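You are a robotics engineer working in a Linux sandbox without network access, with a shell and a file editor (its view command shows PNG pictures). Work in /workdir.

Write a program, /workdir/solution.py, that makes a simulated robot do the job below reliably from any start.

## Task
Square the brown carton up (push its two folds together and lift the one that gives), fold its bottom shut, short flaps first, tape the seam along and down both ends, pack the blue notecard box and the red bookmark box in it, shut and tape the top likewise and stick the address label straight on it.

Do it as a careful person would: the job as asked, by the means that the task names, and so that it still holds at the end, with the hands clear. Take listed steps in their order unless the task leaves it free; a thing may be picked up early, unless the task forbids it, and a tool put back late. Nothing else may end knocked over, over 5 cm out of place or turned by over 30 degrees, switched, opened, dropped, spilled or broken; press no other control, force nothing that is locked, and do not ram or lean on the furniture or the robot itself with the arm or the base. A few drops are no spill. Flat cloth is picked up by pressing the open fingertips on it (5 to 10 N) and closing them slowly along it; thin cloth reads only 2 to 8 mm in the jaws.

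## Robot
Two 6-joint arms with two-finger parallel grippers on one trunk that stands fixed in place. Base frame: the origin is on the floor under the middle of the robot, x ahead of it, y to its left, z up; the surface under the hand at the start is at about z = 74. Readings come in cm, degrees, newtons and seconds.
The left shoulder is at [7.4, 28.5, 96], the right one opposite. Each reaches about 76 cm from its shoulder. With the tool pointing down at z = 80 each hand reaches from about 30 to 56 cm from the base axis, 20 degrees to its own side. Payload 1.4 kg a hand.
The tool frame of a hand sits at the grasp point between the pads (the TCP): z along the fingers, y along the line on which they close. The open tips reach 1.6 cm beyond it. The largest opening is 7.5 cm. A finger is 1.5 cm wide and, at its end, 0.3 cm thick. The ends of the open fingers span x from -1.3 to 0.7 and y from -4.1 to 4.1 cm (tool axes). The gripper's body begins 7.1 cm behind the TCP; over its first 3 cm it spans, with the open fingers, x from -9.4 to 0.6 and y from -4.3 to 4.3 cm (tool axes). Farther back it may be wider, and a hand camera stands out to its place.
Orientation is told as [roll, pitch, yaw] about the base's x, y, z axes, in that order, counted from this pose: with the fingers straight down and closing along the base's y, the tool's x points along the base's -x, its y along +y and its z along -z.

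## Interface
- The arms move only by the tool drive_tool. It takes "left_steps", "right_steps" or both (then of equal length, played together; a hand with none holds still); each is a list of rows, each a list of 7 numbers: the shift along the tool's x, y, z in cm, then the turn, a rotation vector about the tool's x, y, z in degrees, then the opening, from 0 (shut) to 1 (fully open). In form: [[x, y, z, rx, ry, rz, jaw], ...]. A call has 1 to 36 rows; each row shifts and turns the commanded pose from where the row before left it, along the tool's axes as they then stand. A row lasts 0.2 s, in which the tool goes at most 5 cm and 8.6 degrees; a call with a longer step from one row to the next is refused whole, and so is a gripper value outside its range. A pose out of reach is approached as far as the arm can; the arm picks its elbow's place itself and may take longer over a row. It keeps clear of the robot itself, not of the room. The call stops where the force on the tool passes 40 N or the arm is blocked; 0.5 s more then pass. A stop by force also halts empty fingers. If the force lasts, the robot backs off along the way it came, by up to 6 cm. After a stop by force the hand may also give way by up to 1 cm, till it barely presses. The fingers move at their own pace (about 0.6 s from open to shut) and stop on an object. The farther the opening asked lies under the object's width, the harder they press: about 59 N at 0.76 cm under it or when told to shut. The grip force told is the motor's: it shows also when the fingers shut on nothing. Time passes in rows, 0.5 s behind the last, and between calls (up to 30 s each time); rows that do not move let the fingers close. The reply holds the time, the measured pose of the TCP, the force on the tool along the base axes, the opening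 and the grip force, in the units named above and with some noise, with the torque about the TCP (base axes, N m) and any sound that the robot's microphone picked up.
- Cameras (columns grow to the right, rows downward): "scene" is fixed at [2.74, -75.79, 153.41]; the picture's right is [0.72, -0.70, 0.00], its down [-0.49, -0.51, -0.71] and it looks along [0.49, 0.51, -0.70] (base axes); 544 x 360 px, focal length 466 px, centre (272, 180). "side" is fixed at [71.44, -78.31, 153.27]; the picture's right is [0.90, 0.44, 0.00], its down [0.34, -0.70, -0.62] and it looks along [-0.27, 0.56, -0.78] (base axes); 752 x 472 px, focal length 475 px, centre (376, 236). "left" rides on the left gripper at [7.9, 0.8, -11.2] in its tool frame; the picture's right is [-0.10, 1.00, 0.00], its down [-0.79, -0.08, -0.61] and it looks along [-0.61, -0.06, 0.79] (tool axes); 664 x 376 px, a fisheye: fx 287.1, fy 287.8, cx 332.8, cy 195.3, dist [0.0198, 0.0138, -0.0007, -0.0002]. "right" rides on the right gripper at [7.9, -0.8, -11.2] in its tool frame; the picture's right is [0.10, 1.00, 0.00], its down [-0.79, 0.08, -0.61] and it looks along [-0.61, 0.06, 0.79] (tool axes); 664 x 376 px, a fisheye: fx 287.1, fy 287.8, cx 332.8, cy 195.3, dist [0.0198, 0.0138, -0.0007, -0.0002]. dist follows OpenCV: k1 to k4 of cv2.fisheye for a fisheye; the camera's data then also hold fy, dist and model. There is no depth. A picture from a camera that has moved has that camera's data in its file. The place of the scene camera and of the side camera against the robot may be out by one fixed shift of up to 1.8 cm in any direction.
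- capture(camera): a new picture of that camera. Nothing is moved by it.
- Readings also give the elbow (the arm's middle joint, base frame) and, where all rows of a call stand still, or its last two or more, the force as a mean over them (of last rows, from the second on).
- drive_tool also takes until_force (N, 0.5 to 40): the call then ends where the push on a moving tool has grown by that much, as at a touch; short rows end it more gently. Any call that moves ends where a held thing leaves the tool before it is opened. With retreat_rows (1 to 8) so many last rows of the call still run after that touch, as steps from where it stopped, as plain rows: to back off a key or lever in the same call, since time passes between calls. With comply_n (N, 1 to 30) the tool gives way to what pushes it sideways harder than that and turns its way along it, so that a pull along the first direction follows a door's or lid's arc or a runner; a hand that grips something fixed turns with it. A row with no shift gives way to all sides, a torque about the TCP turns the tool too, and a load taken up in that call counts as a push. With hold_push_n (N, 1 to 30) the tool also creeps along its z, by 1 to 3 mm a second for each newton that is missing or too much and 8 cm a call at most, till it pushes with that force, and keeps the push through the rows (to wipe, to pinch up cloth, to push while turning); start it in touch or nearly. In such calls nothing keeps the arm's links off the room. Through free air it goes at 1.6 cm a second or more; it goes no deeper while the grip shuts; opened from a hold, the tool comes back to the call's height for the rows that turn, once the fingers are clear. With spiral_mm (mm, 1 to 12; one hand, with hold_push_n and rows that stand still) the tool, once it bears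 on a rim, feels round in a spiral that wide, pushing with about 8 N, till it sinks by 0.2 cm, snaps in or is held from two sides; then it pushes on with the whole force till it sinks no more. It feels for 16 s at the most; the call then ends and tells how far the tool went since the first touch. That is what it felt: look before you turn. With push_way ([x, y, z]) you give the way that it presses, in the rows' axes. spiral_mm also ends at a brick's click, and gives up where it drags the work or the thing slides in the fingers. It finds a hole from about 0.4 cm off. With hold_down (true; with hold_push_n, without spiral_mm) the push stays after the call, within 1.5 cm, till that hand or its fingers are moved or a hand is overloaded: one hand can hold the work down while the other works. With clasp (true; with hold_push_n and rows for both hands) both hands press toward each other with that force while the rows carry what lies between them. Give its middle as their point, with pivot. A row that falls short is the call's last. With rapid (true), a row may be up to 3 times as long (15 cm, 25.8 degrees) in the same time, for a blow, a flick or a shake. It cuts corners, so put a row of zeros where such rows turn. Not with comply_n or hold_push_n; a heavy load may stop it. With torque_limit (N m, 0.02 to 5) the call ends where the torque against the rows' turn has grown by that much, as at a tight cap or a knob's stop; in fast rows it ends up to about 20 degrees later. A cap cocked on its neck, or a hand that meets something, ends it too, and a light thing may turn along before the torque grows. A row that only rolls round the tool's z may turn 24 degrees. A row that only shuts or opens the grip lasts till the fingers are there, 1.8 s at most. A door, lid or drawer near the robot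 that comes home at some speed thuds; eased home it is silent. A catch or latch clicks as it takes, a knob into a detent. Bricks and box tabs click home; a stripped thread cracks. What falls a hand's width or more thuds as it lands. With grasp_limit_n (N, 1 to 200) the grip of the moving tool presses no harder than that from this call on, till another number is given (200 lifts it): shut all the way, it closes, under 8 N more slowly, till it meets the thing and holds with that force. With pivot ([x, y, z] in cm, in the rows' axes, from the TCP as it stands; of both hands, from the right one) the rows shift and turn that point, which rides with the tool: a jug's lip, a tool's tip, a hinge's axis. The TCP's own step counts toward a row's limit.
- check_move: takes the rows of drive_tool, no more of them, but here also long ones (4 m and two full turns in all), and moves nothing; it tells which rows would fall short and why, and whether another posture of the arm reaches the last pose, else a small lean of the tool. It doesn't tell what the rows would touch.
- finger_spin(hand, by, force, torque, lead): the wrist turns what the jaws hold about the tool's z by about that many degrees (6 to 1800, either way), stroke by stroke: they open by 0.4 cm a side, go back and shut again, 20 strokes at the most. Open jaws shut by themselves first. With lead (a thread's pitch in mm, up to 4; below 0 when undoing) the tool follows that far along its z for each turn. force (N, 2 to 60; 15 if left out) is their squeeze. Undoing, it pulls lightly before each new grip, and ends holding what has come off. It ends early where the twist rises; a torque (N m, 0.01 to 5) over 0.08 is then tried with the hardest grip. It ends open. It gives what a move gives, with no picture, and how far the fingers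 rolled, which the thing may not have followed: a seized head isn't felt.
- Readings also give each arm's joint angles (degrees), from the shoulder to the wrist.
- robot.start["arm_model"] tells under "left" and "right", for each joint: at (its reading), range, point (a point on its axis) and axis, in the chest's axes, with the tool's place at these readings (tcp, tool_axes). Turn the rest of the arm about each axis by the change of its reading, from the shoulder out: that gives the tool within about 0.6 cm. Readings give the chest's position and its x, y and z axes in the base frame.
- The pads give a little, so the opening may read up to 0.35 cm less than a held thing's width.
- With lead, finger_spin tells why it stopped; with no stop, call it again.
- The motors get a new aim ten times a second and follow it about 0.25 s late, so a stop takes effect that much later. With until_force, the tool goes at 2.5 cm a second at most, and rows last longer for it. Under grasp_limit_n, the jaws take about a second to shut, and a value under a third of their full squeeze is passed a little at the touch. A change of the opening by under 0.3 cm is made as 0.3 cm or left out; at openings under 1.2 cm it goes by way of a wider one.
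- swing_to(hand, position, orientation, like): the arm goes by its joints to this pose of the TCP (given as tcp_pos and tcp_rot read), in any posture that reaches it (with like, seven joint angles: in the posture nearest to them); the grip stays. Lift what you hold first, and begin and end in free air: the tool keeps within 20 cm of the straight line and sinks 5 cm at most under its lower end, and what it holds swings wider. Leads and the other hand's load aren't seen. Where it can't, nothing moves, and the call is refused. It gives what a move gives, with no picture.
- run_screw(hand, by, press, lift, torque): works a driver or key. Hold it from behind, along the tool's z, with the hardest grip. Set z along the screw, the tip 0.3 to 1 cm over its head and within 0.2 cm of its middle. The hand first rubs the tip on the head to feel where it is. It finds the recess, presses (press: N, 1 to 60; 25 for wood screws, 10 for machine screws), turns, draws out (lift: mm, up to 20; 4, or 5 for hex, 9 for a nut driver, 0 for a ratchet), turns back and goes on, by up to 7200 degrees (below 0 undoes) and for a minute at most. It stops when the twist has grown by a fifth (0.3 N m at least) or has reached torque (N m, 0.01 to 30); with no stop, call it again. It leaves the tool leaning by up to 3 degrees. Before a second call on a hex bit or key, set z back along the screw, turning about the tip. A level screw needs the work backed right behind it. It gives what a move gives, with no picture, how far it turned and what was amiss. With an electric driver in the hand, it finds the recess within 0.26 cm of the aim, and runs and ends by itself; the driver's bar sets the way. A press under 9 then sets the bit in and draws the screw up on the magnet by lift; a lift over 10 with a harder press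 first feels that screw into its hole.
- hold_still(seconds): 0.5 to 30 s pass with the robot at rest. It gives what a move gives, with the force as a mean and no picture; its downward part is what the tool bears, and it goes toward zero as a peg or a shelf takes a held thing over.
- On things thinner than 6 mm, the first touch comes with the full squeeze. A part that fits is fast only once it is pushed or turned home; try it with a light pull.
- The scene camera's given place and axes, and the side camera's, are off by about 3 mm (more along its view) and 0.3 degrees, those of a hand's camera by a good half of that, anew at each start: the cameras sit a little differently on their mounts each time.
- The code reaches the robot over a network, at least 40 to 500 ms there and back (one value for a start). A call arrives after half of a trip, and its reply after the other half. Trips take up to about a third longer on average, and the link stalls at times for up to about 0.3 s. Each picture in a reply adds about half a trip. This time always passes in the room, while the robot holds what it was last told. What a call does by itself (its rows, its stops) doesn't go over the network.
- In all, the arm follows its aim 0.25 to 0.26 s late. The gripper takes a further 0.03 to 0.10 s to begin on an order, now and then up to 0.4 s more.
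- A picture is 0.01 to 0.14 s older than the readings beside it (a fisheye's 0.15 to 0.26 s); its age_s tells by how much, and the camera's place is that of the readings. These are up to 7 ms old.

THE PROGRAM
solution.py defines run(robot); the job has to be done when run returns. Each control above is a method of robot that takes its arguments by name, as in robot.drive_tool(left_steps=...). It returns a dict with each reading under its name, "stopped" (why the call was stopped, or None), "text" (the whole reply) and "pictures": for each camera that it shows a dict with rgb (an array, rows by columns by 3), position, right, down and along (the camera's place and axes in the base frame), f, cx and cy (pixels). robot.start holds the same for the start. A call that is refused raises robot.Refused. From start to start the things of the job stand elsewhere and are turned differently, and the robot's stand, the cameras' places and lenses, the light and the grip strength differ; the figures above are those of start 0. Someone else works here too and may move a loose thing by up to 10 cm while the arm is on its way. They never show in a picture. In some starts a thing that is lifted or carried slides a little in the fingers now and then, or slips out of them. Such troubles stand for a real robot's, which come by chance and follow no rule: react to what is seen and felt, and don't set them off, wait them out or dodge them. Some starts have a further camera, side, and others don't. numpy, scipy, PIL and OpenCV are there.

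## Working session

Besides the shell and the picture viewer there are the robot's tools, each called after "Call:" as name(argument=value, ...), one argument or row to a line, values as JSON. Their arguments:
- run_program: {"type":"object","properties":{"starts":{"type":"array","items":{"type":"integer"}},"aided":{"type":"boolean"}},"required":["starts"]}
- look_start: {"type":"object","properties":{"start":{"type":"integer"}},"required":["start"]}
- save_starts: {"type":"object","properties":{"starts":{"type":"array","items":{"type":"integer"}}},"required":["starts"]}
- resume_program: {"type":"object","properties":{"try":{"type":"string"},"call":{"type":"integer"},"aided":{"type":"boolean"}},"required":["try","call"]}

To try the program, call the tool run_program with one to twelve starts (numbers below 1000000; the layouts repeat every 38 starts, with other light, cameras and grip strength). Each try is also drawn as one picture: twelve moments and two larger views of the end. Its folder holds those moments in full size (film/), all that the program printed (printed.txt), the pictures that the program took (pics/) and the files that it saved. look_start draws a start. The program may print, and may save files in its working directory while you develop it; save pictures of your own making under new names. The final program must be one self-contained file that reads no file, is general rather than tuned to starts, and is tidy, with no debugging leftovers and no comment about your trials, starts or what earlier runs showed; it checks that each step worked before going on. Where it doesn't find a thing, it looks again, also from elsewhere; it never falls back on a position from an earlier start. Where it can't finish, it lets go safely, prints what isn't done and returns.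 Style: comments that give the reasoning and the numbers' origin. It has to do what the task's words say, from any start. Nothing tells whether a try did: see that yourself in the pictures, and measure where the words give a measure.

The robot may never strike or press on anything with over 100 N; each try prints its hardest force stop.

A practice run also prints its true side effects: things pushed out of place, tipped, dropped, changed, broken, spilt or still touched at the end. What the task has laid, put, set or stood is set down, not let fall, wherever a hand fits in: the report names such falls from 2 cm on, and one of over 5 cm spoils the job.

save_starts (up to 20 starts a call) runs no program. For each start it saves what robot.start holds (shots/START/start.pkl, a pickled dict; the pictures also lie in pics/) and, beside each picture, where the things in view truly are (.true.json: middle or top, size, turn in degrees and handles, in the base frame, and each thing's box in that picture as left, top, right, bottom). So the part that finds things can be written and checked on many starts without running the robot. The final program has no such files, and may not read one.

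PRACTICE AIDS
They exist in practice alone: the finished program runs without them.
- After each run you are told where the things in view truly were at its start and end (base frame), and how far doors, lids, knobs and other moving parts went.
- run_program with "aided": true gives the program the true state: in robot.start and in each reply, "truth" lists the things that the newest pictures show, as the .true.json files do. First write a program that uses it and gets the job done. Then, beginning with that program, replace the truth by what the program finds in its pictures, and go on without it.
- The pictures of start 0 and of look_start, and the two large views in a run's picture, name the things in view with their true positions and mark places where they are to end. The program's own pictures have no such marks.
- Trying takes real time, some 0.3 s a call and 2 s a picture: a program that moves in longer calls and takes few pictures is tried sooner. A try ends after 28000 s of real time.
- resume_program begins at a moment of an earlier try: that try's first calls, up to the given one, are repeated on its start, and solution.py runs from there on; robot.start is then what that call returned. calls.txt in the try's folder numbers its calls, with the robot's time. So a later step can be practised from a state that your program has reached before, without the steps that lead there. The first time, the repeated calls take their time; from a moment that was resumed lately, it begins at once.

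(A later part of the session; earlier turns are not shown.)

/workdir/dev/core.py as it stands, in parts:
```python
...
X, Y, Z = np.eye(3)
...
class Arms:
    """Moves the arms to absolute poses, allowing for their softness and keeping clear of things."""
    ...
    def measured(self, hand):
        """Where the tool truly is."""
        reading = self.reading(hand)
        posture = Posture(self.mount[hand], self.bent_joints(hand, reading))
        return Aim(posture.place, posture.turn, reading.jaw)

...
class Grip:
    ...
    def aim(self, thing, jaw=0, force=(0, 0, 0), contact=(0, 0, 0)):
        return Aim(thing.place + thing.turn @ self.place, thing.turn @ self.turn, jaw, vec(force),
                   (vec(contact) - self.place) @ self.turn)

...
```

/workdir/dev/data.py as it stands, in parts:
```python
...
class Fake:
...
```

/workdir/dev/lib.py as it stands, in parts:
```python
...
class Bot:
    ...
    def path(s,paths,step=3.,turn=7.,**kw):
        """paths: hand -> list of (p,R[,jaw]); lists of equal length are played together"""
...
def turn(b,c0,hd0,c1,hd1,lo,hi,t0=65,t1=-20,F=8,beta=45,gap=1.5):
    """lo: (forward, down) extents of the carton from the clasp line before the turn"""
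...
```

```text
truly, at the end (base frame, cm): brown carton middle [49.3, -12.6, 79.0], turned -50.0 degrees; address label middle [40.3, -19.7, 84.0], turned -141.0 degrees; brown carton back wall middle [38.2, -22.5, 79.0], turned to 91.6 degrees (shut 90.0, open 0.0); brown carton back top flap middle [41.0, -20.1, 83.8], turned to 90.3 degrees (shut 90.0, open 0.0); brown carton left top flap middle [39.3, -12.2, 83.4], turned to 90.0 degrees (shut 90.0, open 0.0); brown carton back bottom flap middle [41.0, -20.1, 74.2], turned to 90.0 degrees (shut 90.0, open 0.0); brown carton right top flap middle [48.2, -23.0, 83.4], turned to 90.0 degrees (shut 90.0, open 0.0); brown carton left wall middle [36.8, -9.4, 79.0], turned to 88.4 degrees (shut 90.0, open 0.0); brown carton right wall middle [50.6, -25.7, 79.0], turned to 88.4 degrees (shut 90.0, open 0.0); brown carton front top flap middle [46.4, -15.0, 83.8], turned to 90.3 degrees (shut 90.0, open 0.0); red tape gun middle [49.5, -52.5, 76.9], turned 10.0 degrees
truly, parts that move: brown carton left bottom flap turns from 90 (shut) to 0 (open) degrees: 0 at the start, -18.5 to 142.4 on the way, 89.7 at the end; brown carton front bottom flap turns from 90 (shut) to 0 (open) degrees: 0 at the start, -0.9 to 90.3 on the way, 90 at the end; brown carton left wall turns from 90 (shut) to 0 (open) degrees: 2 at the start, 2 to 101.9 on the way, 88.4 at the end; brown carton left top flap turns from 90 (shut) to 0 (open) degrees: 0 at the start, -18.6 to 143.1 on the way, 90 at the end; brown carton front top flap turns from 90 (shut) to 0 (open) degrees: 0 at the start, -15.6 to 90.3 on the way, 90.3 at the end; brown carton back bottom flap turns from 90 (shut) to 0 (open) degrees: 0 at the start, -27.9 to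 90.3 on the way, 90 at the end; brown carton back wall turns from 90 (shut) to 0 (open) degrees: 178 at the start, 78.1 to 178 on the way, 91.6 at the end; brown carton back top flap turns from 90 (shut) to 0 (open) degrees: 0 at the start, -0.4 to 90.3 on the way, 90.3 at the end

start 138: the program ran to its end; ended at 1059 s after 391 calls; force stops 0; side effects: none; picture: runs/109_start138/film.png
truly, at the start (base frame, cm): brown carton middle [52.9, -19.2, 74.2], turned -117.0 degrees; blue notecard box middle [45.2, 3.4, 75.6], turned -96.0 degrees; brown carton inside top [49.1, -17.2, 81.6], turned -117.0 degrees; red bookmark box middle [50.1, 14.2, 75.3], turned -59.0 degrees; address label middle [63.3, 8.1, 81.5], turned -117.0 degrees; brown carton back bottom flap middle [38.7, -28.2, 75.1], turned to 0.0 degrees (shut 90.0, open 0.0); brown carton right bottom flap middle [37.5, -31.2, 74.4], turned to -0.0 degrees (shut 90.0, open 0.0); brown carton front bottom flap middle [45.3, -15.3, 74.2], turned to 0.0 degrees (shut 90.0, open 0.0); brown carton left bottom flap middle [47.2, -12.5, 74.8], turned to 0.0 degrees (shut 90.0, open 0.0); brown carton back wall middle [46.3, -32.0, 75.1], turned to 178.0 degrees (shut 90.0, open 0.0); brown carton right wall middle [44.8, -35.0, 74.4], turned to 2.0 degrees (shut 90.0, open 0.0); brown carton left wall middle [54.4, -16.3, 74.8], turned to 2.0 degrees (shut 90.0, open 0.0); brown carton back top flap middle [53.8, -35.9, 75.1], turned to 0.0 degrees (shut 90.0, open 0.0); brown carton right top flap middle [52.0, -38.7, 74.4], turned to -0.0 degrees (shut 90.0, open 0.0); brown carton front top flap middle [60.4, -23.0, 74.2], turned to 0.0 degrees (shut 90.0, open 0.0);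 brown carton left top flap middle [61.6, -20.0, 74.8], turned to 0.0 degrees (shut 90.0, open 0.0)
truly, at the end (base frame, cm): brown carton middle [38.5, -18.8, 86.1], turned -47.0 degrees; blue notecard box middle [42.5, 24.5, 75.6], turned -52.0 degrees; brown carton inside top [44.0, -13.7, 90.4], turned -47.0 degrees; red bookmark box middle [51.3, 18.6, 75.3], turned -59.0 degrees; address label middle [63.3, 8.1, 81.5], turned -117.0 degrees; brown carton front bottom flap middle [40.7, -16.8, 93.2], turned to 52.9 degrees (shut 90.0, open 0.0); brown carton front top flap middle [38.5, -18.8, 77.6], turned to -0.0 degrees (shut 90.0, open 0.0); brown carton left bottom flap middle [39.2, -8.9, 90.7], turned to 88.6 degrees (shut 90.0, open 0.0); brown carton right bottom flap middle [49.0, -18.9, 90.7], turned to 88.6 degrees (shut 90.0, open 0.0); brown carton left wall middle [36.8, -6.1, 86.1], turned to 87.9 degrees (shut 90.0, open 0.0); brown carton right wall middle [51.5, -21.7, 86.1], turned to 87.9 degrees (shut 90.0, open 0.0); brown carton back bottom flap middle [47.6, -11.0, 93.2], turned to 52.8 degrees (shut 90.0, open 0.0); brown carton left top flap middle [36.8, -6.1, 78.0], turned to 0.0 degrees (shut 90.0, open 0.0); brown carton right top flap middle [51.4, -21.7, 78.0], turned to -0.1 degrees (shut 90.0, open 0.0)
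truly, parts that move: brown carton back bottom flap turns from 90 (shut) to 0 (open) degrees: 0 at the start, -13.1 to 90.3 on the way, 52.8 at the end; brown carton right bottom flap turns from 90 (shut) to 0 (open) degrees: -0 at the start, -1 to 145.1 on the way, 88.6 at the end; brown carton front bottom flap turns from 90 (shut) to 0 (open) degrees: 0 at the start, -0.9 to 90.3 on the way, 52.9 at the end; brown carton left bottom flap turns from 90 (shut) to 0 (open) degrees: 0 at the start, -18.4 to 141.7 on the way, 88.6 at the end; brown carton back wall turns from 90 (shut) to 0 (open) degrees: 178 at the start, 77.8 to 178 on the way, 92.1 at the end; brown carton right wall turns from 90 (shut) to 0 (open) degrees: 2 at the start, 2 to 102.2 on the way, 87.9 at the end; brown carton left wall turns from 90 (shut) to 0 (open) degrees: 2 at the start, 2 to 102.2 on the way, 87.9 at the end; brown carton back top flap turns from 90 (shut) to 0 (open) degrees: 0 at the start, -0.4 to 2.4 on the way, 1.5 at the end

start 139: the program ran to its end; ended at 1417 s after 644 calls; force stops 0; side effects: none; picture: runs/109_start139/film.png
truly, at the start (base frame, cm): brown carton middle [51.7, -23.9, 74.2], turned -73.0 degrees; blue notecard box middle [42.7, -3.3, 75.6], turned 128.0 degrees; brown carton inside top [47.7, -25.1, 81.6], turned -73.0 degrees; red bookmark box middle [42.5, 15.9, 75.3], turned 171.0 degrees; address label middle [56.7, 7.4, 81.5], turned -66.0 degrees; brown carton left bottom flap middle [43.0, -23.1, 74.8], turned to 0.0 degrees (shut 90.0, open 0.0); brown carton front bottom flap middle [43.6, -26.4, 74.2], turned to 0.0 degrees (shut 90.0, open 0.0); brown carton left wall middle [50.8, -20.8, 74.8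], turned to 2.0 degrees (shut 90.0, open 0.0); brown carton back bottom flap middle [47.7, -40.3, 75.1], turned to 0.0 degrees (shut 90.0, open 0.0); brown carton left top flap middle [58.6, -18.5, 74.8], turned to 0.0 degrees (shut 90.0, open 0.0); brown carton front top flap middle [59.9, -21.5, 74.2], turned to 0.0 degrees (shut 90.0, open 0.0); teal stream sample card middle [55.1, 63.2, 75.7], turned -89.0 degrees; brown carton back wall middle [55.9, -37.8, 75.1], turned to 178.0 degrees (shut 90.0, open 0.0)
truly, at the end (base frame, cm): brown carton middle [52.9, -10.2, 79.0], turned -50.0 degrees; address label middle [44.1, -16.8, 84.0], turned -141.0 degrees; brown carton back wall middle [41.8, -20.0, 79.0], turned to 91.4 degrees (shut 90.0, open 0.0); brown carton back top flap middle [44.6, -17.6, 83.8], turned to 90.2 degrees (shut 90.0, open 0.0); brown carton back bottom flap middle [44.6, -17.6, 74.2], turned to 90.0 degrees (shut 90.0, open 0.0); brown carton left top flap middle [42.9, -9.7, 83.4], turned to 89.9 degrees (shut 90.0, open 0.0); brown carton right top flap middle [51.8, -20.5, 83.4], turned to 89.9 degrees (shut 90.0, open 0.0)
truly, parts that move: brown carton left bottom flap turns from 90 (shut) to 0 (open) degrees: 0 at the start, -18.1 to 143.4 on the way, 89.7 at the end; brown carton front bottom flap turns from 90 (shut) to 0 (open) degrees: 0 at the start, -0.9 to 90.3 on the way, 90 at the end; brown carton left wall turns from 90 (shut) to 0 (open) degrees: 2 at the start, 2 to 102.5 on the way, 88.6 at the end; brown carton back bottom flap turns from 90 (shut) to 0 (open) degrees: 0 at the start, -15.3 to 90.3 on the way, 90 at the end; brown carton left top flap turns from 90 (shut) to 0 (open) degrees: 0 at the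 start, -18.3 to 137.3 on the way, 89.9 at the end; brown carton front top flap turns from 90 (shut) to 0 (open) degrees: 0 at the start, -14 to 90.3 on the way, 90.2 at the end; brown carton back wall turns from 90 (shut) to 0 (open) degrees: 178 at the start, 77.5 to 178 on the way, 91.4 at the end; brown carton back top flap turns from 90 (shut) to 0 (open) degrees: 0 at the start, -0.5 to 90.3 on the way, 90.2 at the end

start 140: the program ran to its end; ended at 1811 s after 833 calls; force stops 0; side effects: none; picture: runs/109_start140/film.png
truly, at the start (base frame, cm): brown carton middle [48.3, -15.7, 74.2], turned -94.0 degrees; blue notecard box middle [32.1, -2.0, 75.6], turned 36.0 degrees; brown carton inside top [44.1, -15.4, 81.6], turned -94.0 degrees; red bookmark box middle [40.2, 14.5, 75.3], turned -97.0 degrees; address label middle [53.7, 8.6, 81.5], turned -75.0 degrees; brown carton back bottom flap middle [38.8, -29.6, 75.1], turned to 0.0 degrees (shut 90.0, open 0.0); brown carton front bottom flap middle [39.8, -15.1, 74.2], turned to 0.0 degrees (shut 90.0, open 0.0); brown carton left bottom flap middle [40.4, -11.9, 74.8], turned to 0.0 degrees (shut 90.0, open 0.0); brown carton back wall middle [47.3, -30.2, 75.1], turned to 178.0 degrees (shut 90.0, open 0.0); brown carton left wall middle [48.5, -12.4, 74.8], turned to 2.0 degrees (shut 90.0, open 0.0); brown carton back top flap middle [55.7, -30.7, 75.1], turned to 0.0 degrees (shut 90.0, open 0.0); brown carton front top flap middle [56.7, -16.3, 74.2], turned to 0.0 degrees (shut 90.0, open 0.0); brown carton left top flap middle [56.6, -13.0, 74.8], turned to 0.0 degrees (shut 90.0, open 0.0); teal stream sample card middle [45.1, 68.2, 75.7], turned -89.0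 degrees; red tape gun middle [44.5, -52.6, 76.9], turned 10.0 degrees; pink blossom sample card middle [45.1, 76.0, 75.7], turned -90.0 degrees
truly, at the end (base frame, cm): brown carton middle [49.9, -14.2, 79.0], turned -49.0 degrees; address label middle [41.2, -21.5, 84.0], turned -140.0 degrees; brown carton back wall middle [38.9, -24.3, 79.0], turned to 91.6 degrees (shut 90.0, open 0.0); brown carton back top flap middle [41.7, -21.8, 83.8], turned to 90.3 degrees (shut 90.0, open 0.0); brown carton left top flap middle [39.9, -13.9, 83.4], turned to 89.9 degrees (shut 90.0, open 0.0); red tape gun middle [44.2, -52.9, 76.9], turned 10.0 degrees; brown carton left wall middle [37.4, -11.2, 79.0], turned to 88.4 degrees (shut 90.0, open 0.0); brown carton front top flap middle [47.1, -16.7, 83.8], turned to 90.2 degrees (shut 90.0, open 0.0); brown carton right wall middle [51.4, -27.3, 79.0], turned to 88.4 degrees (shut 90.0, open 0.0)
truly, parts that move: brown carton back bottom flap turns from 90 (shut) to 0 (open) degrees: 0 at the start, -29 to 90.3 on the way, 90 at the end; brown carton front bottom flap turns from 90 (shut) to 0 (open) degrees: 0 at the start, -1 to 90.3 on the way, 90 at the end; brown carton left bottom flap turns from 90 (shut) to 0 (open) degrees: 0 at the start, -18 to 143.5 on the way, 89.7 at the end; brown carton back wall turns from 90 (shut) to 0 (open) degrees: 178 at the start, 78.8 to 178 on the way, 91.6 at the end; brown carton left wall turns from 90 (shut) to 0 (open) degrees: 2 at the start, 2 to 101.2 on the way, 88.4 at the end; brown carton back top flap turns from 90 (shut) to 0 (open) degrees: 0 at the start, -0.2 to 90.3 on the way, 90.3 at the end; brown carton front top flap turns from 90 (shut) to 0 (open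) degrees: 0 at the start, -13.3 to 90.3 on the way, 90.2 at the end; brown carton left top flap turns from 90 (shut) to 0 (open) degrees: 0 at the start, -18.5 to 139.3 on the way, 89.9 at the end

start 141: the program ran to its end; ended at 1612 s after 671 calls; force stops 1, the hardest at 40 N; side effects: none; picture: runs/109_start141/film.png
truly, at the start (base frame, cm): brown carton middle [41.6, -19.8, 74.2], turned -90.0 degrees; blue notecard box middle [30.9, -3.9, 75.6], turned 110.0 degrees; brown carton inside top [37.4, -19.8, 81.6], turned -90.0 degrees; red bookmark box middle [41.9, 10.7, 75.3], turned 179.0 degrees; address label middle [51.7, 4.0, 81.5], turned -90.0 degrees; brown carton back bottom flap middle [33.1, -34.2, 75.1], turned to 0.0 degrees (shut 90.0, open 0.0); brown carton front bottom flap middle [33.1, -19.8, 74.2], turned to 0.0 degrees (shut 90.0, open 0.0); brown carton back wall middle [41.6, -34.2, 75.1], turned to 178.0 degrees (shut 90.0, open 0.0); brown carton left bottom flap middle [33.5, -16.5, 74.8], turned to 0.0 degrees (shut 90.0, open 0.0); brown carton left wall middle [41.6, -16.5, 74.8], turned to 2.0 degrees (shut 90.0, open 0.0); brown carton back top flap middle [50.1, -34.2, 75.1], turned to 0.0 degrees (shut 90.0, open 0.0); brown carton front top flap middle [50.1, -19.8, 74.2], turned to 0.0 degrees (shut 90.0, open 0.0); brown carton left top flap middle [49.7, -16.5, 74.8], turned to 0.0 degrees (shut 90.0, open 0.0); teal stream sample card middle [45.1, 63.2, 75.7], turned -89.0 degrees; red tape gun middle [44.5, -57.6, 76.9], turned 10.0 degrees; pink blossom sample card middle [45.1, 71.0, 75.7], turned -90.0 degrees
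truly, at the end (base frame, cm): brown carton middle [48.9, -16.6, 79.0], turned -57.0 degrees; address label middle [39.5, -22.7, 84.0], turned -147.0 degrees; brown carton back wall middle [36.6, -25.1, 79.0], turned to 91.2 degrees (shut 90.0, open 0.0); brown carton back top flap middle [39.7, -23.0, 83.8], turned to 90.2 degrees (shut 90.0, open 0.0); brown carton right top flap middle [46.6, -26.7, 83.4], turned to 89.9 degrees (shut 90.0, open 0.0); brown carton left top flap middle [38.9, -15.0, 83.4], turned to 89.9 degrees (shut 90.0, open 0.0); brown carton right wall middle [48.6, -29.8, 79.0], turned to 88.8 degrees (shut 90.0, open 0.0); brown carton front top flap middle [45.8, -18.7, 83.8], turned to 90.2 degrees (shut 90.0, open 0.0); brown carton left wall middle [36.8, -11.9, 79.0], turned to 88.8 degrees (shut 90.0, open 0.0); red tape gun middle [44.8, -57.6, 76.9], turned 10.0 degrees; teal stream sample card middle [45.1, 63.2, 75.7], turned -89.0 degrees
truly, parts that move: brown carton back bottom flap turns from 90 (shut) to 0 (open) degrees: 0 at the start, -24.1 to 90.3 on the way, 90 at the end; brown carton front bottom flap turns from 90 (shut) to 0 (open) degrees: 0 at the start, -0.3 to 90.3 on the way, 90 at the end; brown carton back wall turns from 90 (shut) to 0 (open) degrees: 178 at the start, 78.9 to 178 on the way, 91.2 at the end; brown carton left bottom flap turns from 90 (shut) to 0 (open) degrees: 0 at the start, -28.9 to 143.5 on the way, 89.7 at the end; brown carton left wall turns from 90 (shut) to 0 (open) degrees: 2 at the start, 2 to 101.1 on the way, 88.8 at the end; brown carton back top flap turns from 90 (shut) to 0 (open) degrees: 0 at the start, -0.4 to 90.3 on the way, 90.2 at the end; brown carton front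 top flap turns from 90 (shut) to 0 (open) degrees: 0 at the start, -13.9 to 90.3 on the way, 90.2 at the end; brown carton left top flap turns from 90 (shut) to 0 (open) degrees: 0 at the start, -18.4 to 144.1 on the way, 89.9 at the end

start 142: the program ran to its end; ended at 1274 s after 644 calls; force stops 0; side effects: none; picture: runs/109_start142/film.png
truly, at the start (base frame, cm): brown carton middle [41.6, -24.8, 74.2], turned -90.0 degrees; blue notecard box middle [37.0, -6.1, 75.6], turned 62.0 degrees; brown carton inside top [37.4, -24.8, 81.6], turned -90.0 degrees; red bookmark box middle [31.9, 11.7, 75.3], turned -59.0 degrees; address label middle [51.7, -1.0, 81.5], turned -90.0 degrees; brown carton left bottom flap middle [33.5, -21.5, 74.8], turned to 0.0 degrees (shut 90.0, open 0.0); brown carton front bottom flap middle [33.1, -24.8, 74.2], turned to 0.0 degrees (shut 90.0, open 0.0); brown carton left wall middle [41.6, -21.5, 74.8], turned to 2.0 degrees (shut 90.0, open 0.0); brown carton back bottom flap middle [33.1, -39.2, 75.1], turned to 0.0 degrees (shut 90.0, open 0.0); brown carton back wall middle [41.6, -39.2, 75.1], turned to 178.0 degrees (shut 90.0, open 0.0); brown carton left top flap middle [49.7, -21.5, 74.8], turned to 0.0 degrees (shut 90.0, open 0.0); brown carton front top flap middle [50.1, -24.8, 74.2], turned to 0.0 degrees (shut 90.0, open 0.0); brown carton back top flap middle [50.1, -39.2, 75.1], turned to 0.0 degrees (shut 90.0, open 0.0); label feeder middle [55.2, -1.0, 77.7], turned -90.0 degrees; red tape gun middle [44.5, -62.6, 76.9], turned 10.0 degrees
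truly, at the end (base frame, cm): brown carton middle [48.0, -9.0, 79.0], turned -46.0 degrees; address label middle [40.0, -16.7, 84.0], turned -136.0 degrees; brown carton back wall middle [37.6, -19.6, 79.0], turned to 91.7 degrees (shut 90.0, open 0.0); brown carton back top flap middle [40.3, -17.1, 83.8], turned to 90.2 degrees (shut 90.0, open 0.0); brown carton left top flap middle [38.0, -9.2, 83.4], turned to 89.9 degrees (shut 90.0, open 0.0); brown carton right top flap middle [47.6, -19.4, 83.4], turned to 89.9 degrees (shut 90.0, open 0.0); brown carton back bottom flap middle [40.3, -17.1, 74.2], turned to 90.0 degrees (shut 90.0, open 0.0); teal stream sample card middle [45.1, 58.2, 75.7], turned -89.0 degrees; brown carton left wall middle [35.4, -6.7, 79.0], turned to 88.3 degrees (shut 90.0, open 0.0); brown carton right wall middle [50.3, -22.0, 79.0], turned to 88.3 degrees (shut 90.0, open 0.0); brown carton front top flap middle [45.4, -11.6, 83.8], turned to 90.2 degrees (shut 90.0, open 0.0); red tape gun middle [44.6, -62.9, 76.9], turned 10.0 degrees; pink blossom sample card middle [45.1, 66.0, 75.7], turned -90.0 degrees
truly, parts that move: brown carton left bottom flap turns from 90 (shut) to 0 (open) degrees: 0 at the start, -18.8 to 143.5 on the way, 89.7 at the end; brown carton front bottom flap turns from 90 (shut) to 0 (open) degrees: 0 at the start, -1 to 90.3 on the way, 90 at the end; brown carton left wall turns from 90 (shut) to 0 (open) degrees: 2 at the start, 2 to 100.8 on the way, 88.3 at the end; brown carton back bottom flap turns from 90 (shut) to 0 (open) degrees: 0 at the start, -27.7 to 90.3 on the way, 90 at the end; brown carton back wall turns from 90 (shut) to 0 (open) degrees: 178 at the start, 79.2 to 178 on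 the way, 91.7 at the end; brown carton left top flap turns from 90 (shut) to 0 (open) degrees: 0 at the start, -8.8 to 143 on the way, 89.9 at the end; brown carton front top flap turns from 90 (shut) to 0 (open) degrees: 0 at the start, -15.4 to 90.3 on the way, 90.2 at the end; brown carton back top flap turns from 90 (shut) to 0 (open) degrees: 0 at the start, -0.1 to 90.3 on the way, 90.2 at the end
```

```bash
cd /workdir && ./lq 109 | cut -c1-220; ./lg 109:138
```

```text
--- 109_start131
Trying again: the blue notecard box has been moved
> label [0.8 3.6 5.0] turn-0.3
--- 109_start132
 #103 SHORT right (row 2: the arm would meet the robot's body; short by 0.9 cm and 0 degrees)
 #104 SHORT right (row 1: the arm would meet the robot's body; short by 0.6 cm and 0 degrees)
 #105 SHORT left (row 7: the arm can't take that pose from this posture; short by 0.8 cm and 0 degrees)
> label [0 3.8 5.0] turn-0.3
--- 109_start133
> label [0.7 3.6 5.0] turn-0.3
--- 109_start134
> label [0.4 3.5 5.0] turn-0.7
--- 109_start135
 #344 STOP row 6 (left hand): the held thing left the tool
Trying again: row 6 (left hand): the held thing left the tool
> label [0.4 3.6 5.0] turn0.5
--- 109_start136
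> #105 carry blue by travel -0.6 lb47-label@8:-0.6 lb47-label f@10:1.1
Trying again: the red bookmark box has been moved
 #603 STOP row 2 (left hand): force 40 N
> label [0.4 4.3 5.0] turn-2.3
--- 109_start137
> label [0.6 4.0 5.0] turn-1.3
--- 109_start138
Trying again: the blue notecard box has been moved
> #127 carry blue by travel 0.1 lb47-label@0:0.1 lb44-label f@0:0.9
 #289 STOP row 15 (right hand): the held thing left the tool
Trying again: row 15 (right hand): the held thing left the tool
Trying again: the right hand has met something on its way to the tape gun
Trying again: the right hand has met something on its way to the tape gun
Trying again: the right hand has met something on its way to the tape gun
Trying again: the right hand has met something on its way to the tape gun
Trying again: the right hand has met something on its way to the tape gun
Not done 7 taping the bottom: the right hand has met something on its way to the tape gun #385
> label [2.9 -29.0 -4.6] turn19.7
--- 109_start139
> #105 carry blue by travel -0.1 lb44-label@5:-0.1 lb44-label f@7:-0.0
> label [0.8 3.6 5.0] turn-0.9
--- 109_start140
 #366 STOP row 7 (left hand): the held thing left the tool
Trying again: row 7 (left hand): the held thing left the tool
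> label [0.4 3.9 5.0] turn-1.0
--- 109_start141
 #142 STOP row 4 (left hand): force 40 N
> label [0.2 3.7 5.0] turn-0.4
--- 109_start142
> #87 carry blue by travel -0.1 lb47-label@5:-0.1 lb47-label f@7:0.6
> label [0.3 3.7 5.0] turn-0.2
--- 109_start138
offset [-0.7 0.1 0]
 =0@56 =1@74
Trying again: the blue notecard box has been moved
> #127 carry blue by travel 0.1 lb47-label@0:0.1 lb44-label f@0:0.9
 =2@132
 #180 seen [41.4 -9.4 81.2] hd91 c78 [0 0 0 0] m0.98 | [41.4 -9.3 81.5] hd91 sh78
 =3@180
 #198 seen [44.2 -15.1 86.2] hd137 c108 [0 0 0 0] m0.99 | [44.2 -15.2 86.1] hd137 sh72 B:0,-0,0,-2 T:0,-0,1,1
 =4@198
 #241 seen [44.6 -14.1 86.2] hd135 c92 [86 85 -2 -1] m0.98 | [44.7 -14.0 86.1] hd135 sh88 B:80,81,-1,-0 T:0,-0,0,1
 =5@241
 #272 seen [43.5 -14.1 86.2] hd134 c93 [82 81 47 49] m0.96 | [43.4 -14.0 86.1] hd133 sh88 B:88,88,50,48 T:0,-0,1,0
 =6@272
 #289 STOP stopped in row 15 (right hand): the held thing left the tool; the commanded pose is now the measured one
Trying again: stopped in row 15 (right hand): the held thing left the tool; the commanded pose is now the measured one
 #306 seen [43.3 -13.8 86.2] hd133 c92 [90 90 90 90] m0.97 | [43.4 -13.8 86.1] hd133 sh88 B:89,89,53,53 T:0,-0,-0,2
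Trying again: the right hand has met something on its way to the tape gun
Trying again: the right hand has met something on its way to the tape gun
Trying again: the right hand has met something on its way to the tape gun
Trying again: the right hand has met something on its way to the tape gun
Trying again: the right hand has met something on its way to the tape gun
Not done 7 taping the bottom: the right hand has met something on its way to the tape gun #385
> label [2.9 -29.0 -4.6] turn19.7 tilt0 z[81.4, 81.6]
```

```bash
cd /workdir && cat > /tmp/a.py <<'E'
import sys; sys.path.insert(0,'/workdir/dev')
from data import *
import core
G=dict(vars(core)); exec(open('/workdir/dev/harness.py').read(),G); X=G['states'](int(sys.argv[1]),sys.argv[2])
for n in range(int(sys.argv[3]),int(sys.argv[4])):
    if n not in X: continue
    _,r,T,off,stt=X[n]; D=G['thaw'](stt); g=D[0]['things']['tape gun']; t=T.get('red tape gun')
    A=Arms(Fake(0)); A.__dict__.update(D[1]); A.reply=r; m=A.measured('right')
    print(n,'bel',g.place,g.turn[:,0],g.turn[:,2],'| true',t and [t[k] for k in ('centre','yaw','tilt')],'w',r['right_grip_width'], m.place, m.turn[:,2], 'e',m.place-A.aim['right'].place, r['right_wrist_force'])
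E
python3 /tmp/a.py 109 138 287 336 | cut -c1-250; sed -n '288,335p' runs/109_start138/calls.txt | awk '{printf "%s:%s ",$1,substr($4,1,5)}'
```

```text
287 bel [ 47.94 -57.74  76.9 ] [0.87 0.5  0.  ] [0. 0. 1.] | true [[48.6, -57.6, 76.9], 29.0, 0] w 2.18 [ 43.63 -62.18  77.08] [ 0.23  0.12 -0.97] e [0.06 0.   0.38] [0.3, -1.8, 1.3]
288 bel [ 47.94 -57.74  76.9 ] [0.87 0.5  0.  ] [0. 0. 1.] | true [[48.5, -57.5, 80.3], 29.0, 0] w 2.18 [ 43.62 -61.95  80.53] [ 0.23  0.13 -0.97] e [ 0.05  0.24 -0.17] [1.5, -1.8, -3.7]
289 bel [ 47.94 -57.74  76.9 ] [0.87 0.5  0.  ] [0. 0. 1.] | true [[65.1, -49.0, 76.9], 116.0, 0] w 0.0 [ 56.52 -53.08  86.42] [ 0.67  0.34 -0.65] e [ -7.8  -15.04  -6.22] [0.1, -0.8, -0.4]
290 bel [ 47.94 -57.74  76.9 ] [0.87 0.5  0.  ] [0. 0. 1.] | true [[65.1, -49.0, 76.9], 116.0, 0] w 0.0 [ 56.99 -52.45  86.82] [ 0.69  0.36 -0.63] e [0. 0. 0.] [-0.2, 0.3, 0.3]
291 bel [ 47.94 -57.74  76.9 ] [0.87 0.5  0.  ] [0. 0. 1.] | true [[65.1, -49.0, 76.9], 116.0, 0] w 0.0 [ 56.99 -52.45  86.82] [ 0.69  0.36 -0.63] e [0. 0. 0.] [0.2, 0.4, -0.4]
292 bel [ 55.35 -46.45  76.9 ] [-0.05  1.    0.  ] [0. 0. 1.] | true [[65.1, -49.0, 76.9], 116.0, 0] w 0.0 [ 56.99 -52.45  86.82] [ 0.69  0.36 -0.63] e [ 0. -0.  0.] [-0.8, -0.2, 0.8]
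293 bel [ 55.35 -46.45  76.9 ] [-0.05  1.    0.  ] [0. 0. 1.] | true [[65.1, -49.0, 76.9], 116.0, 0] w 0.0 [ 53.51 -54.14  92.42] [ 0.68  0.36 -0.64] e [-0.06  0.09 -0.57] [-1.8, 1.8, -0.1]
294 bel [ 55.35 -46.45  76.9 ] [-0.05  1.    0.  ] [0. 0. 1.] | true [[65.1, -49.0, 76.9], 116.0, 0] w 0.0 [ 53.52 -54.15  92.46] [ 0.68  0.36 -0.64] e [-0.05  0.09 -0.53] [-0.8, 0.1, 0.7]
295 bel [ 55.35 -46.45  76.9 ] [-0.05  1.    0.  ] [0. 0. 1.] | true [[65.1, -49.0, 76.9], 116.0, 0] w 0.0 [ 53.52 -54.16  92.47] [ 0.68  0.36 -0.64] e [-0.05  0.08 -0.52] [-0.3, 0.1, -0.2]
296 bel [ 55.35 -46.45  76.9 ] [-0.05  1.    0.  ] [0. 0. 1.] | true [[65.1, -49.0, 76.9], 116.0, 0] w 0.0 [ 15.09 -39.6   96.07] [ 0.05  0.07 -1.  ] e [ 0.18 -0.19  0.03] [0.4, -1.4, 1.5]
297 bel [ 55.35 -46.45  76.9 ] [-0.05  1.    0.  ] [0. 0. 1.] | true [[65.1, -49.0, 76.9], 116.0, 0] w 0.0 [ 14.96 -39.52  96.05] [ 0.05  0.07 -1.  ] e [ 0.05 -0.11  0.01] [0.3, -0.4, 0.6]
298 bel [ 55.35 -46.45  76.9 ] [-0.05  1.    0.  ] [0. 0. 1.] | true [[65.1, -49.0, 76.9], 116.0, 0] w 0.0 [ 14.95 -39.49  96.05] [ 0.05  0.07 -1.  ] e [ 0.04 -0.08  0.01] [0.7, -0.8, 0.2]
299 bel [ 55.35 -46.45  76.9 ] [-0.05  1.    0.  ] [0. 0. 1.] | true [[65.1, -49.0, 76.9], 116.0, 0] w 0.0 [ 14.94 -39.5   96.04] [ 0.05  0.07 -1.  ] e [ 0.03 -0.09  0.  ] [0.1, -0.5, -0.4]
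300 bel [ 55.35 -46.45  76.9 ] [-0.05  1.    0.  ] [0. 0. 1.] | true [[65.1, -49.0, 76.9], 116.0, 0] w 0.0 [ 14.94 -39.5   96.04] [ 0.05  0.07 -1.  ] e [ 0.03 -0.09  0.  ] [0.1, -0.5, -0.4]
301 bel [ 55.35 -46.45  76.9 ] [-0.05  1.    0.  ] [0. 0. 1.] | true [[65.1, -49.0, 76.9], 116.0, 0] w 0.0 [ 33.3  -23.79 103.95] [ 0.34  0.41 -0.85] e [-0.38 -0.21 -0.12] [1.7, 0.3, 1.0]
302 bel [ 55.35 -46.45  76.9 ] [-0.05  1.    0.  ] [0. 0. 1.] | true [[65.1, -49.0, 76.9], 116.0, 0] w 0.0 [ 33.32 -23.78 103.94] [ 0.34  0.41 -0.85] e [-0.35 -0.2  -0.12] [0.3, 0.1, 0.2]
303 bel [ 55.35 -46.45  76.9 ] [-0.05  1.    0.  ] [0. 0. 1.] | true [[65.1, -49.0, 76.9], 116.0, 0] w 0.0 [ 33.32 -23.78 103.94] [ 0.34  0.41 -0.85] e [-0.35 -0.2  -0.12] [0.3, 0.1, 0.2]
304 bel [ 55.35 -46.45  76.9 ] [-0.05  1.    0.  ] [0. 0. 1.] | true [[65.1, -49.0, 76.9], 116.0, 0] w 0.0 [ 33.32 -23.78 103.94] [ 0.34  0.41 -0.85] e [-0.35 -0.2  -0.12] [0.4, -0.6, -0.4]
305 bel [ 55.35 -46.45  76.9 ] [-0.05  1.    0.  ] [0. 0. 1.] | true [[65.1, -49.0, 76.9], 116.0, 0] w 0.0 [ 33.32 -23.78 103.94] [ 0.34  0.41 -0.85] e [-0.35 -0.2  -0.12] [0.4, -0.6, -0.4]
306 bel [ 55.35 -46.45  76.9 ] [-0.05  1.    0.  ] [0. 0. 1.] | true [[65.1, -49.0, 76.9], 116.0, 0] w 0.0 [ 33.32 -23.78 103.94] [ 0.34  0.41 -0.85] e [-0.35 -0.2  -0.12] [0.4, -0.6, -0.4]
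307 bel [ 55.35 -46.45  76.9 ] [-0.05  1.    0.  ] [0. 0. 1.] | true [[65.1, -49.0, 76.9], 116.0, 0] w 0.0 [ 15.19 -39.58  96.17] [ 0.04  0.07 -1.  ] e [ 0.29 -0.17  0.14] [-1.0, -0.5, 0.7]
308 bel [ 55.35 -46.45  76.9 ] [-0.05  1.    0.  ] [0. 0. 1.] | true [[65.1, -49.0, 76.9], 116.0, 0] w 0.0 [ 15.17 -39.61  96.17] [ 0.05  0.07 -1.  ] e [ 0.27 -0.2   0.13] [0.4, 0.0, 0.3]
309 bel [ 55.35 -46.45  76.9 ] [-0.05  1.    0.  ] [0. 0. 1.] | true [[65.1, -49.0, 76.9], 116.0, 0] w 0.0 [ 15.17 -39.61  96.17] [ 0.05  0.07 -1.  ] e [ 0.27 -0.2   0.13] [0.4, 0.0, 0.3]
310 bel [ 55.35 -46.45  76.9 ] [-0.05  1.    0.  ] [0. 0. 1.] | true [[65.1, -49.0, 76.9], 116.0, 0] w 0.0 [ 15.17 -39.61  96.17] [ 0.05  0.07 -1.  ] e [ 0.27 -0.2   0.13] [0.4, 0.0, 0.3]
311 bel [ 55.35 -46.45  76.9 ] [-0.05  1.    0.  ] [0. 0. 1.] | true [[65.1, -49.0, 76.9], 116.0, 0] w 0.0 [ 37.1  -45.08 103.82] [ 0.53  0.06 -0.85] e [-0.25  0.01  0.08] [-2.1, 0.8, -0.9]
312 bel [ 55.35 -46.45  76.9 ] [-0.05  1.    0.  ] [0. 0. 1.] | true [[65.1, -49.0, 76.9], 116.0, 0] w 0.0 [ 37.09 -45.1  103.82] [ 0.53  0.05 -0.85] e [-0.26 -0.01  0.09] [-0.1, -0.1, -1.2]
313 bel [ 55.35 -46.45  76.9 ] [-0.05  1.    0.  ] [0. 0. 1.] | true [[65.1, -49.0, 76.9], 116.0, 0] w 0.0 [ 37.09 -45.1  103.82] [ 0.53  0.05 -0.85] e [-0.26 -0.01  0.09] [-0.1, -0.1, -1.2]
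314 bel [ 64.38 -49.05  76.9 ] [-0.45  0.89  0.  ] [0. 0. 1.] | true [[65.1, -49.0, 76.9], 116.0, 0] w 5.96 [ 68.46 -53.96  86.15] [ 0.54 -0.52 -0.66] e [-0.12 -0.3   0.45] [-4.4, 0.9, 0.2]
315 bel [ 64.38 -49.05  76.9 ] [-0.45  0.89  0.  ] [0. 0. 1.] | true [[65.1, -49.0, 76.9], 116.0, 0] w 5.96 [ 68.47 -53.97  86.19] [ 0.54 -0.52 -0.66] e [-0.11 -0.31  0.49] [-1.9, 1.6, -0.2]
316 bel [ 64.38 -49.05  76.9 ] [-0.45  0.89  0.  ] [0. 0. 1.] | true [[65.1, -49.0, 76.9], 116.0, 0] w 5.96 [ 68.47 -53.97  86.19] [ 0.54 -0.52 -0.66] e [-0.11 -0.31  0.49] [-1.9, 1.6, -0.2]
317 bel [ 64.38 -49.05  76.9 ] [-0.45  0.89  0.  ] [0. 0. 1.] | true [[65.1, -49.0, 76.9], 116.0, 0] w 5.96 [ 68.47 -53.97  86.19] [ 0.54 -0.52 -0.66] e [-0.11 -0.31  0.49] [-1.9, 1.6, -0.2]
318 bel [ 64.38 -49.05  76.9 ] [-0.45  0.89  0.  ] [0. 0. 1.] | true [[65.1, -49.0, 76.9], 116.0, 0] w 5.96 [ 68.47 -53.97  86.19] [ 0.54 -0.52 -0.66] e [-0.11 -0.31  0.49] [-1.9, 1.6, -0.2]
319 bel [ 64.39 -49.18  76.9 ] [-0.45  0.89  0.  ] [0. 0. 1.] | true [[65.1, -49.0, 76.9], 116.0, 0] w 5.96 [ 68.64 -53.91  82.17] [ 0.54 -0.52 -0.66] e [ 0.01 -0.15  0.47] [1.3, 0.2, 0.8]
320 bel [ 64.39 -49.18  76.9 ] [-0.45  0.89  0.  ] [0. 0. 1.] | true [[65.1, -49.0, 76.9], 116.0, 0] w 5.96 [ 69.08 -53.87  78.8 ] [ 0.55 -0.52 -0.65] e [ 0.46 -0.12  2.1 ] [-0.2, -0.1, 2.3]
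321 bel [ 64.39 -49.18  76.9 ] [-0.45  0.89  0.  ] [0. 0. 1.] | true [[65.1, -49.0, 76.9], 116.0, 0] w 5.96 [ 69.06 -53.89  78.78] [ 0.55 -0.52 -0.65] e [ 0.44 -0.14  2.08] [-1.8, 0.3, 3.2]
322 bel [ 64.39 -49.18  76.9 ] [-0.45  0.89  0.  ] [0. 0. 1.] | true [[65.1, -49.0, 76.9], 116.0, 0] w 5.96 [ 69.06 -53.89  78.78] [ 0.55 -0.52 -0.65] e [ 0.44 -0.14  2.08] [-1.6, 0.7, 3.6]
323 bel [ 64.39 -49.18  76.9 ] [-0.45  0.89  0.  ] [0. 0. 1.] | true [[65.1, -49.0, 76.9], 116.0, 0] w 7.46 [ 68.97 -53.86  78.75] [ 0.55 -0.51 -0.66] e [-0.09  0.03 -0.03] [-2.3, 0.0, -0.1]
324 bel [ 64.39 -49.18  76.9 ] [-0.45  0.89  0.  ] [0. 0. 1.] | true [[65.1, -49.0, 76.9], 116.0, 0] w 7.46 [ 66.14 -51.4   84.5 ] [ 0.55 -0.51 -0.66] e [-0.15 -0.1  -0.54] [2.7, 0.0, -0.2]
325 bel [ 64.39 -49.18  76.9 ] [-0.45  0.89  0.  ] [0. 0. 1.] | true [[65.1, -49.0, 76.9], 116.0, 0] w 7.46 [ 66.13 -51.43  84.47] [ 0.55 -0.51 -0.66] e [-0.16 -0.13 -0.57] [1.5, 0.4, 0.1]
326 bel [ 64.39 -49.18  76.9 ] [-0.45  0.89  0.  ] [0. 0. 1.] | true [[65.1, -49.0, 76.9], 116.0, 0] w 7.46 [ 14.91 -39.36  96.25] [ 0.04  0.07 -1.  ] e [-0.    0.05  0.21] [0.0, -0.3, 0.5]
327 bel [ 64.39 -49.18  76.9 ] [-0.45  0.89  0.  ] [0. 0. 1.] | true [[65.1, -49.0, 76.9], 116.0, 0] w 5.96 [ 68.76 -53.91  86.03] [ 0.54 -0.52 -0.66] e [ 0.14 -0.15  0.33] [-5.0, 1.3, 0.8]
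328 bel [ 64.39 -49.18  76.9 ] [-0.45  0.89  0.  ] [0. 0. 1.] | true [[65.1, -49.0, 76.9], 116.0, 0] w 5.96 [ 68.79 -53.89  86.08] [ 0.54 -0.52 -0.66] e [ 0.16 -0.13  0.38] [-1.1, -0.1, 0.1]
329 bel [ 64.39 -49.18  76.9 ] [-0.45  0.89  0.  ] [0. 0. 1.] | true [[65.1, -49.0, 76.9], 116.0, 0] w 5.96 [ 68.79 -53.89  86.08] [ 0.54 -0.52 -0.66] e [ 0.16 -0.13  0.38] [-1.1, -0.1, 0.1]
330 bel [ 64.39 -49.18  76.9 ] [-0.45  0.89  0.  ] [0. 0. 1.] | true [[65.1, -49.0, 76.9], 116.0, 0] w 5.96 [ 68.79 -53.89  86.08] [ 0.54 -0.52 -0.66] e [ 0.16 -0.13  0.38] [-1.1, -0.1, 0.1]
331 bel [ 64.39 -49.18  76.9 ] [-0.45  0.89  0.  ] [0. 0. 1.] | true [[65.1, -49.0, 76.9], 116.0, 0] w 5.96 [ 68.79 -53.89  86.08] [ 0.54 -0.52 -0.66] e [ 0.16 -0.13  0.38] [-1.1, -0.1, 0.1]
332 bel [ 64.4  -49.25  76.9 ] [-0.45  0.89  0.  ] [0. 0. 1.] | true [[65.1, -49.0, 76.9], 116.0, 0] w 5.96 [ 68.78 -53.78  82.08] [ 0.54 -0.52 -0.66] e [0.16 0.06 0.38] [1.7, -0.3, 0.2]
333 bel [ 64.4  -49.25  76.9 ] [-0.45  0.89  0.  ] [0. 0. 1.] | true [[65.1, -49.0, 76.9], 116.0, 0] w 5.96 [ 69.15 -53.84  78.8 ] [ 0.55 -0.52 -0.65] e [0.53 0.   2.1 ] [2.8, -1.1, 3.0]
334 bel [ 64.4  -49.25  76.9 ] [-0.45  0.89  0.  ] [0. 0. 1.] | true [[65.1, -49.0, 76.9], 116.0, 0] w 5.96 [ 69.1  -53.91  78.75] [ 0.55 -0.52 -0.65] e [ 0.48 -0.07  2.05] [-1.0, 0.7, 4.3]
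335 bel [ 64.4  -49.25  76.9 ] [-0.45  0.89  0.  ] [0. 0. 1.] | true [[65.1, -49.0, 76.9], 116.0, 0] w 5.96 [ 69.1  -53.91  78.75] [ 0.55 -0.52 -0.65] e [ 0.48 -0.07  2.05] [-1.0, -0.1, 4.8]
288:drive 289:drive 290:drive 291:drive 292:drive 293:drive 294:drive 295:swing 296:drive 297:swing 298:drive 299:hold_ 300:captu 301:drive 302:hold_ 303:captu 304:hold_ 305:captu 306:captu 307:drive 308:hold_ 309:captu 310:captu 311:drive 312:hold_ 313:captu 314:drive 315:hold_ 316:captu 317:captu 318:captu 319:drive 320:drive 321:drive 322:drive 323:drive 324:drive 325:drive 326:drive 327:drive 328:hold_ 329:captu 330:captu 331:captu 332:drive 333:drive 334:drive 335:drive 
```

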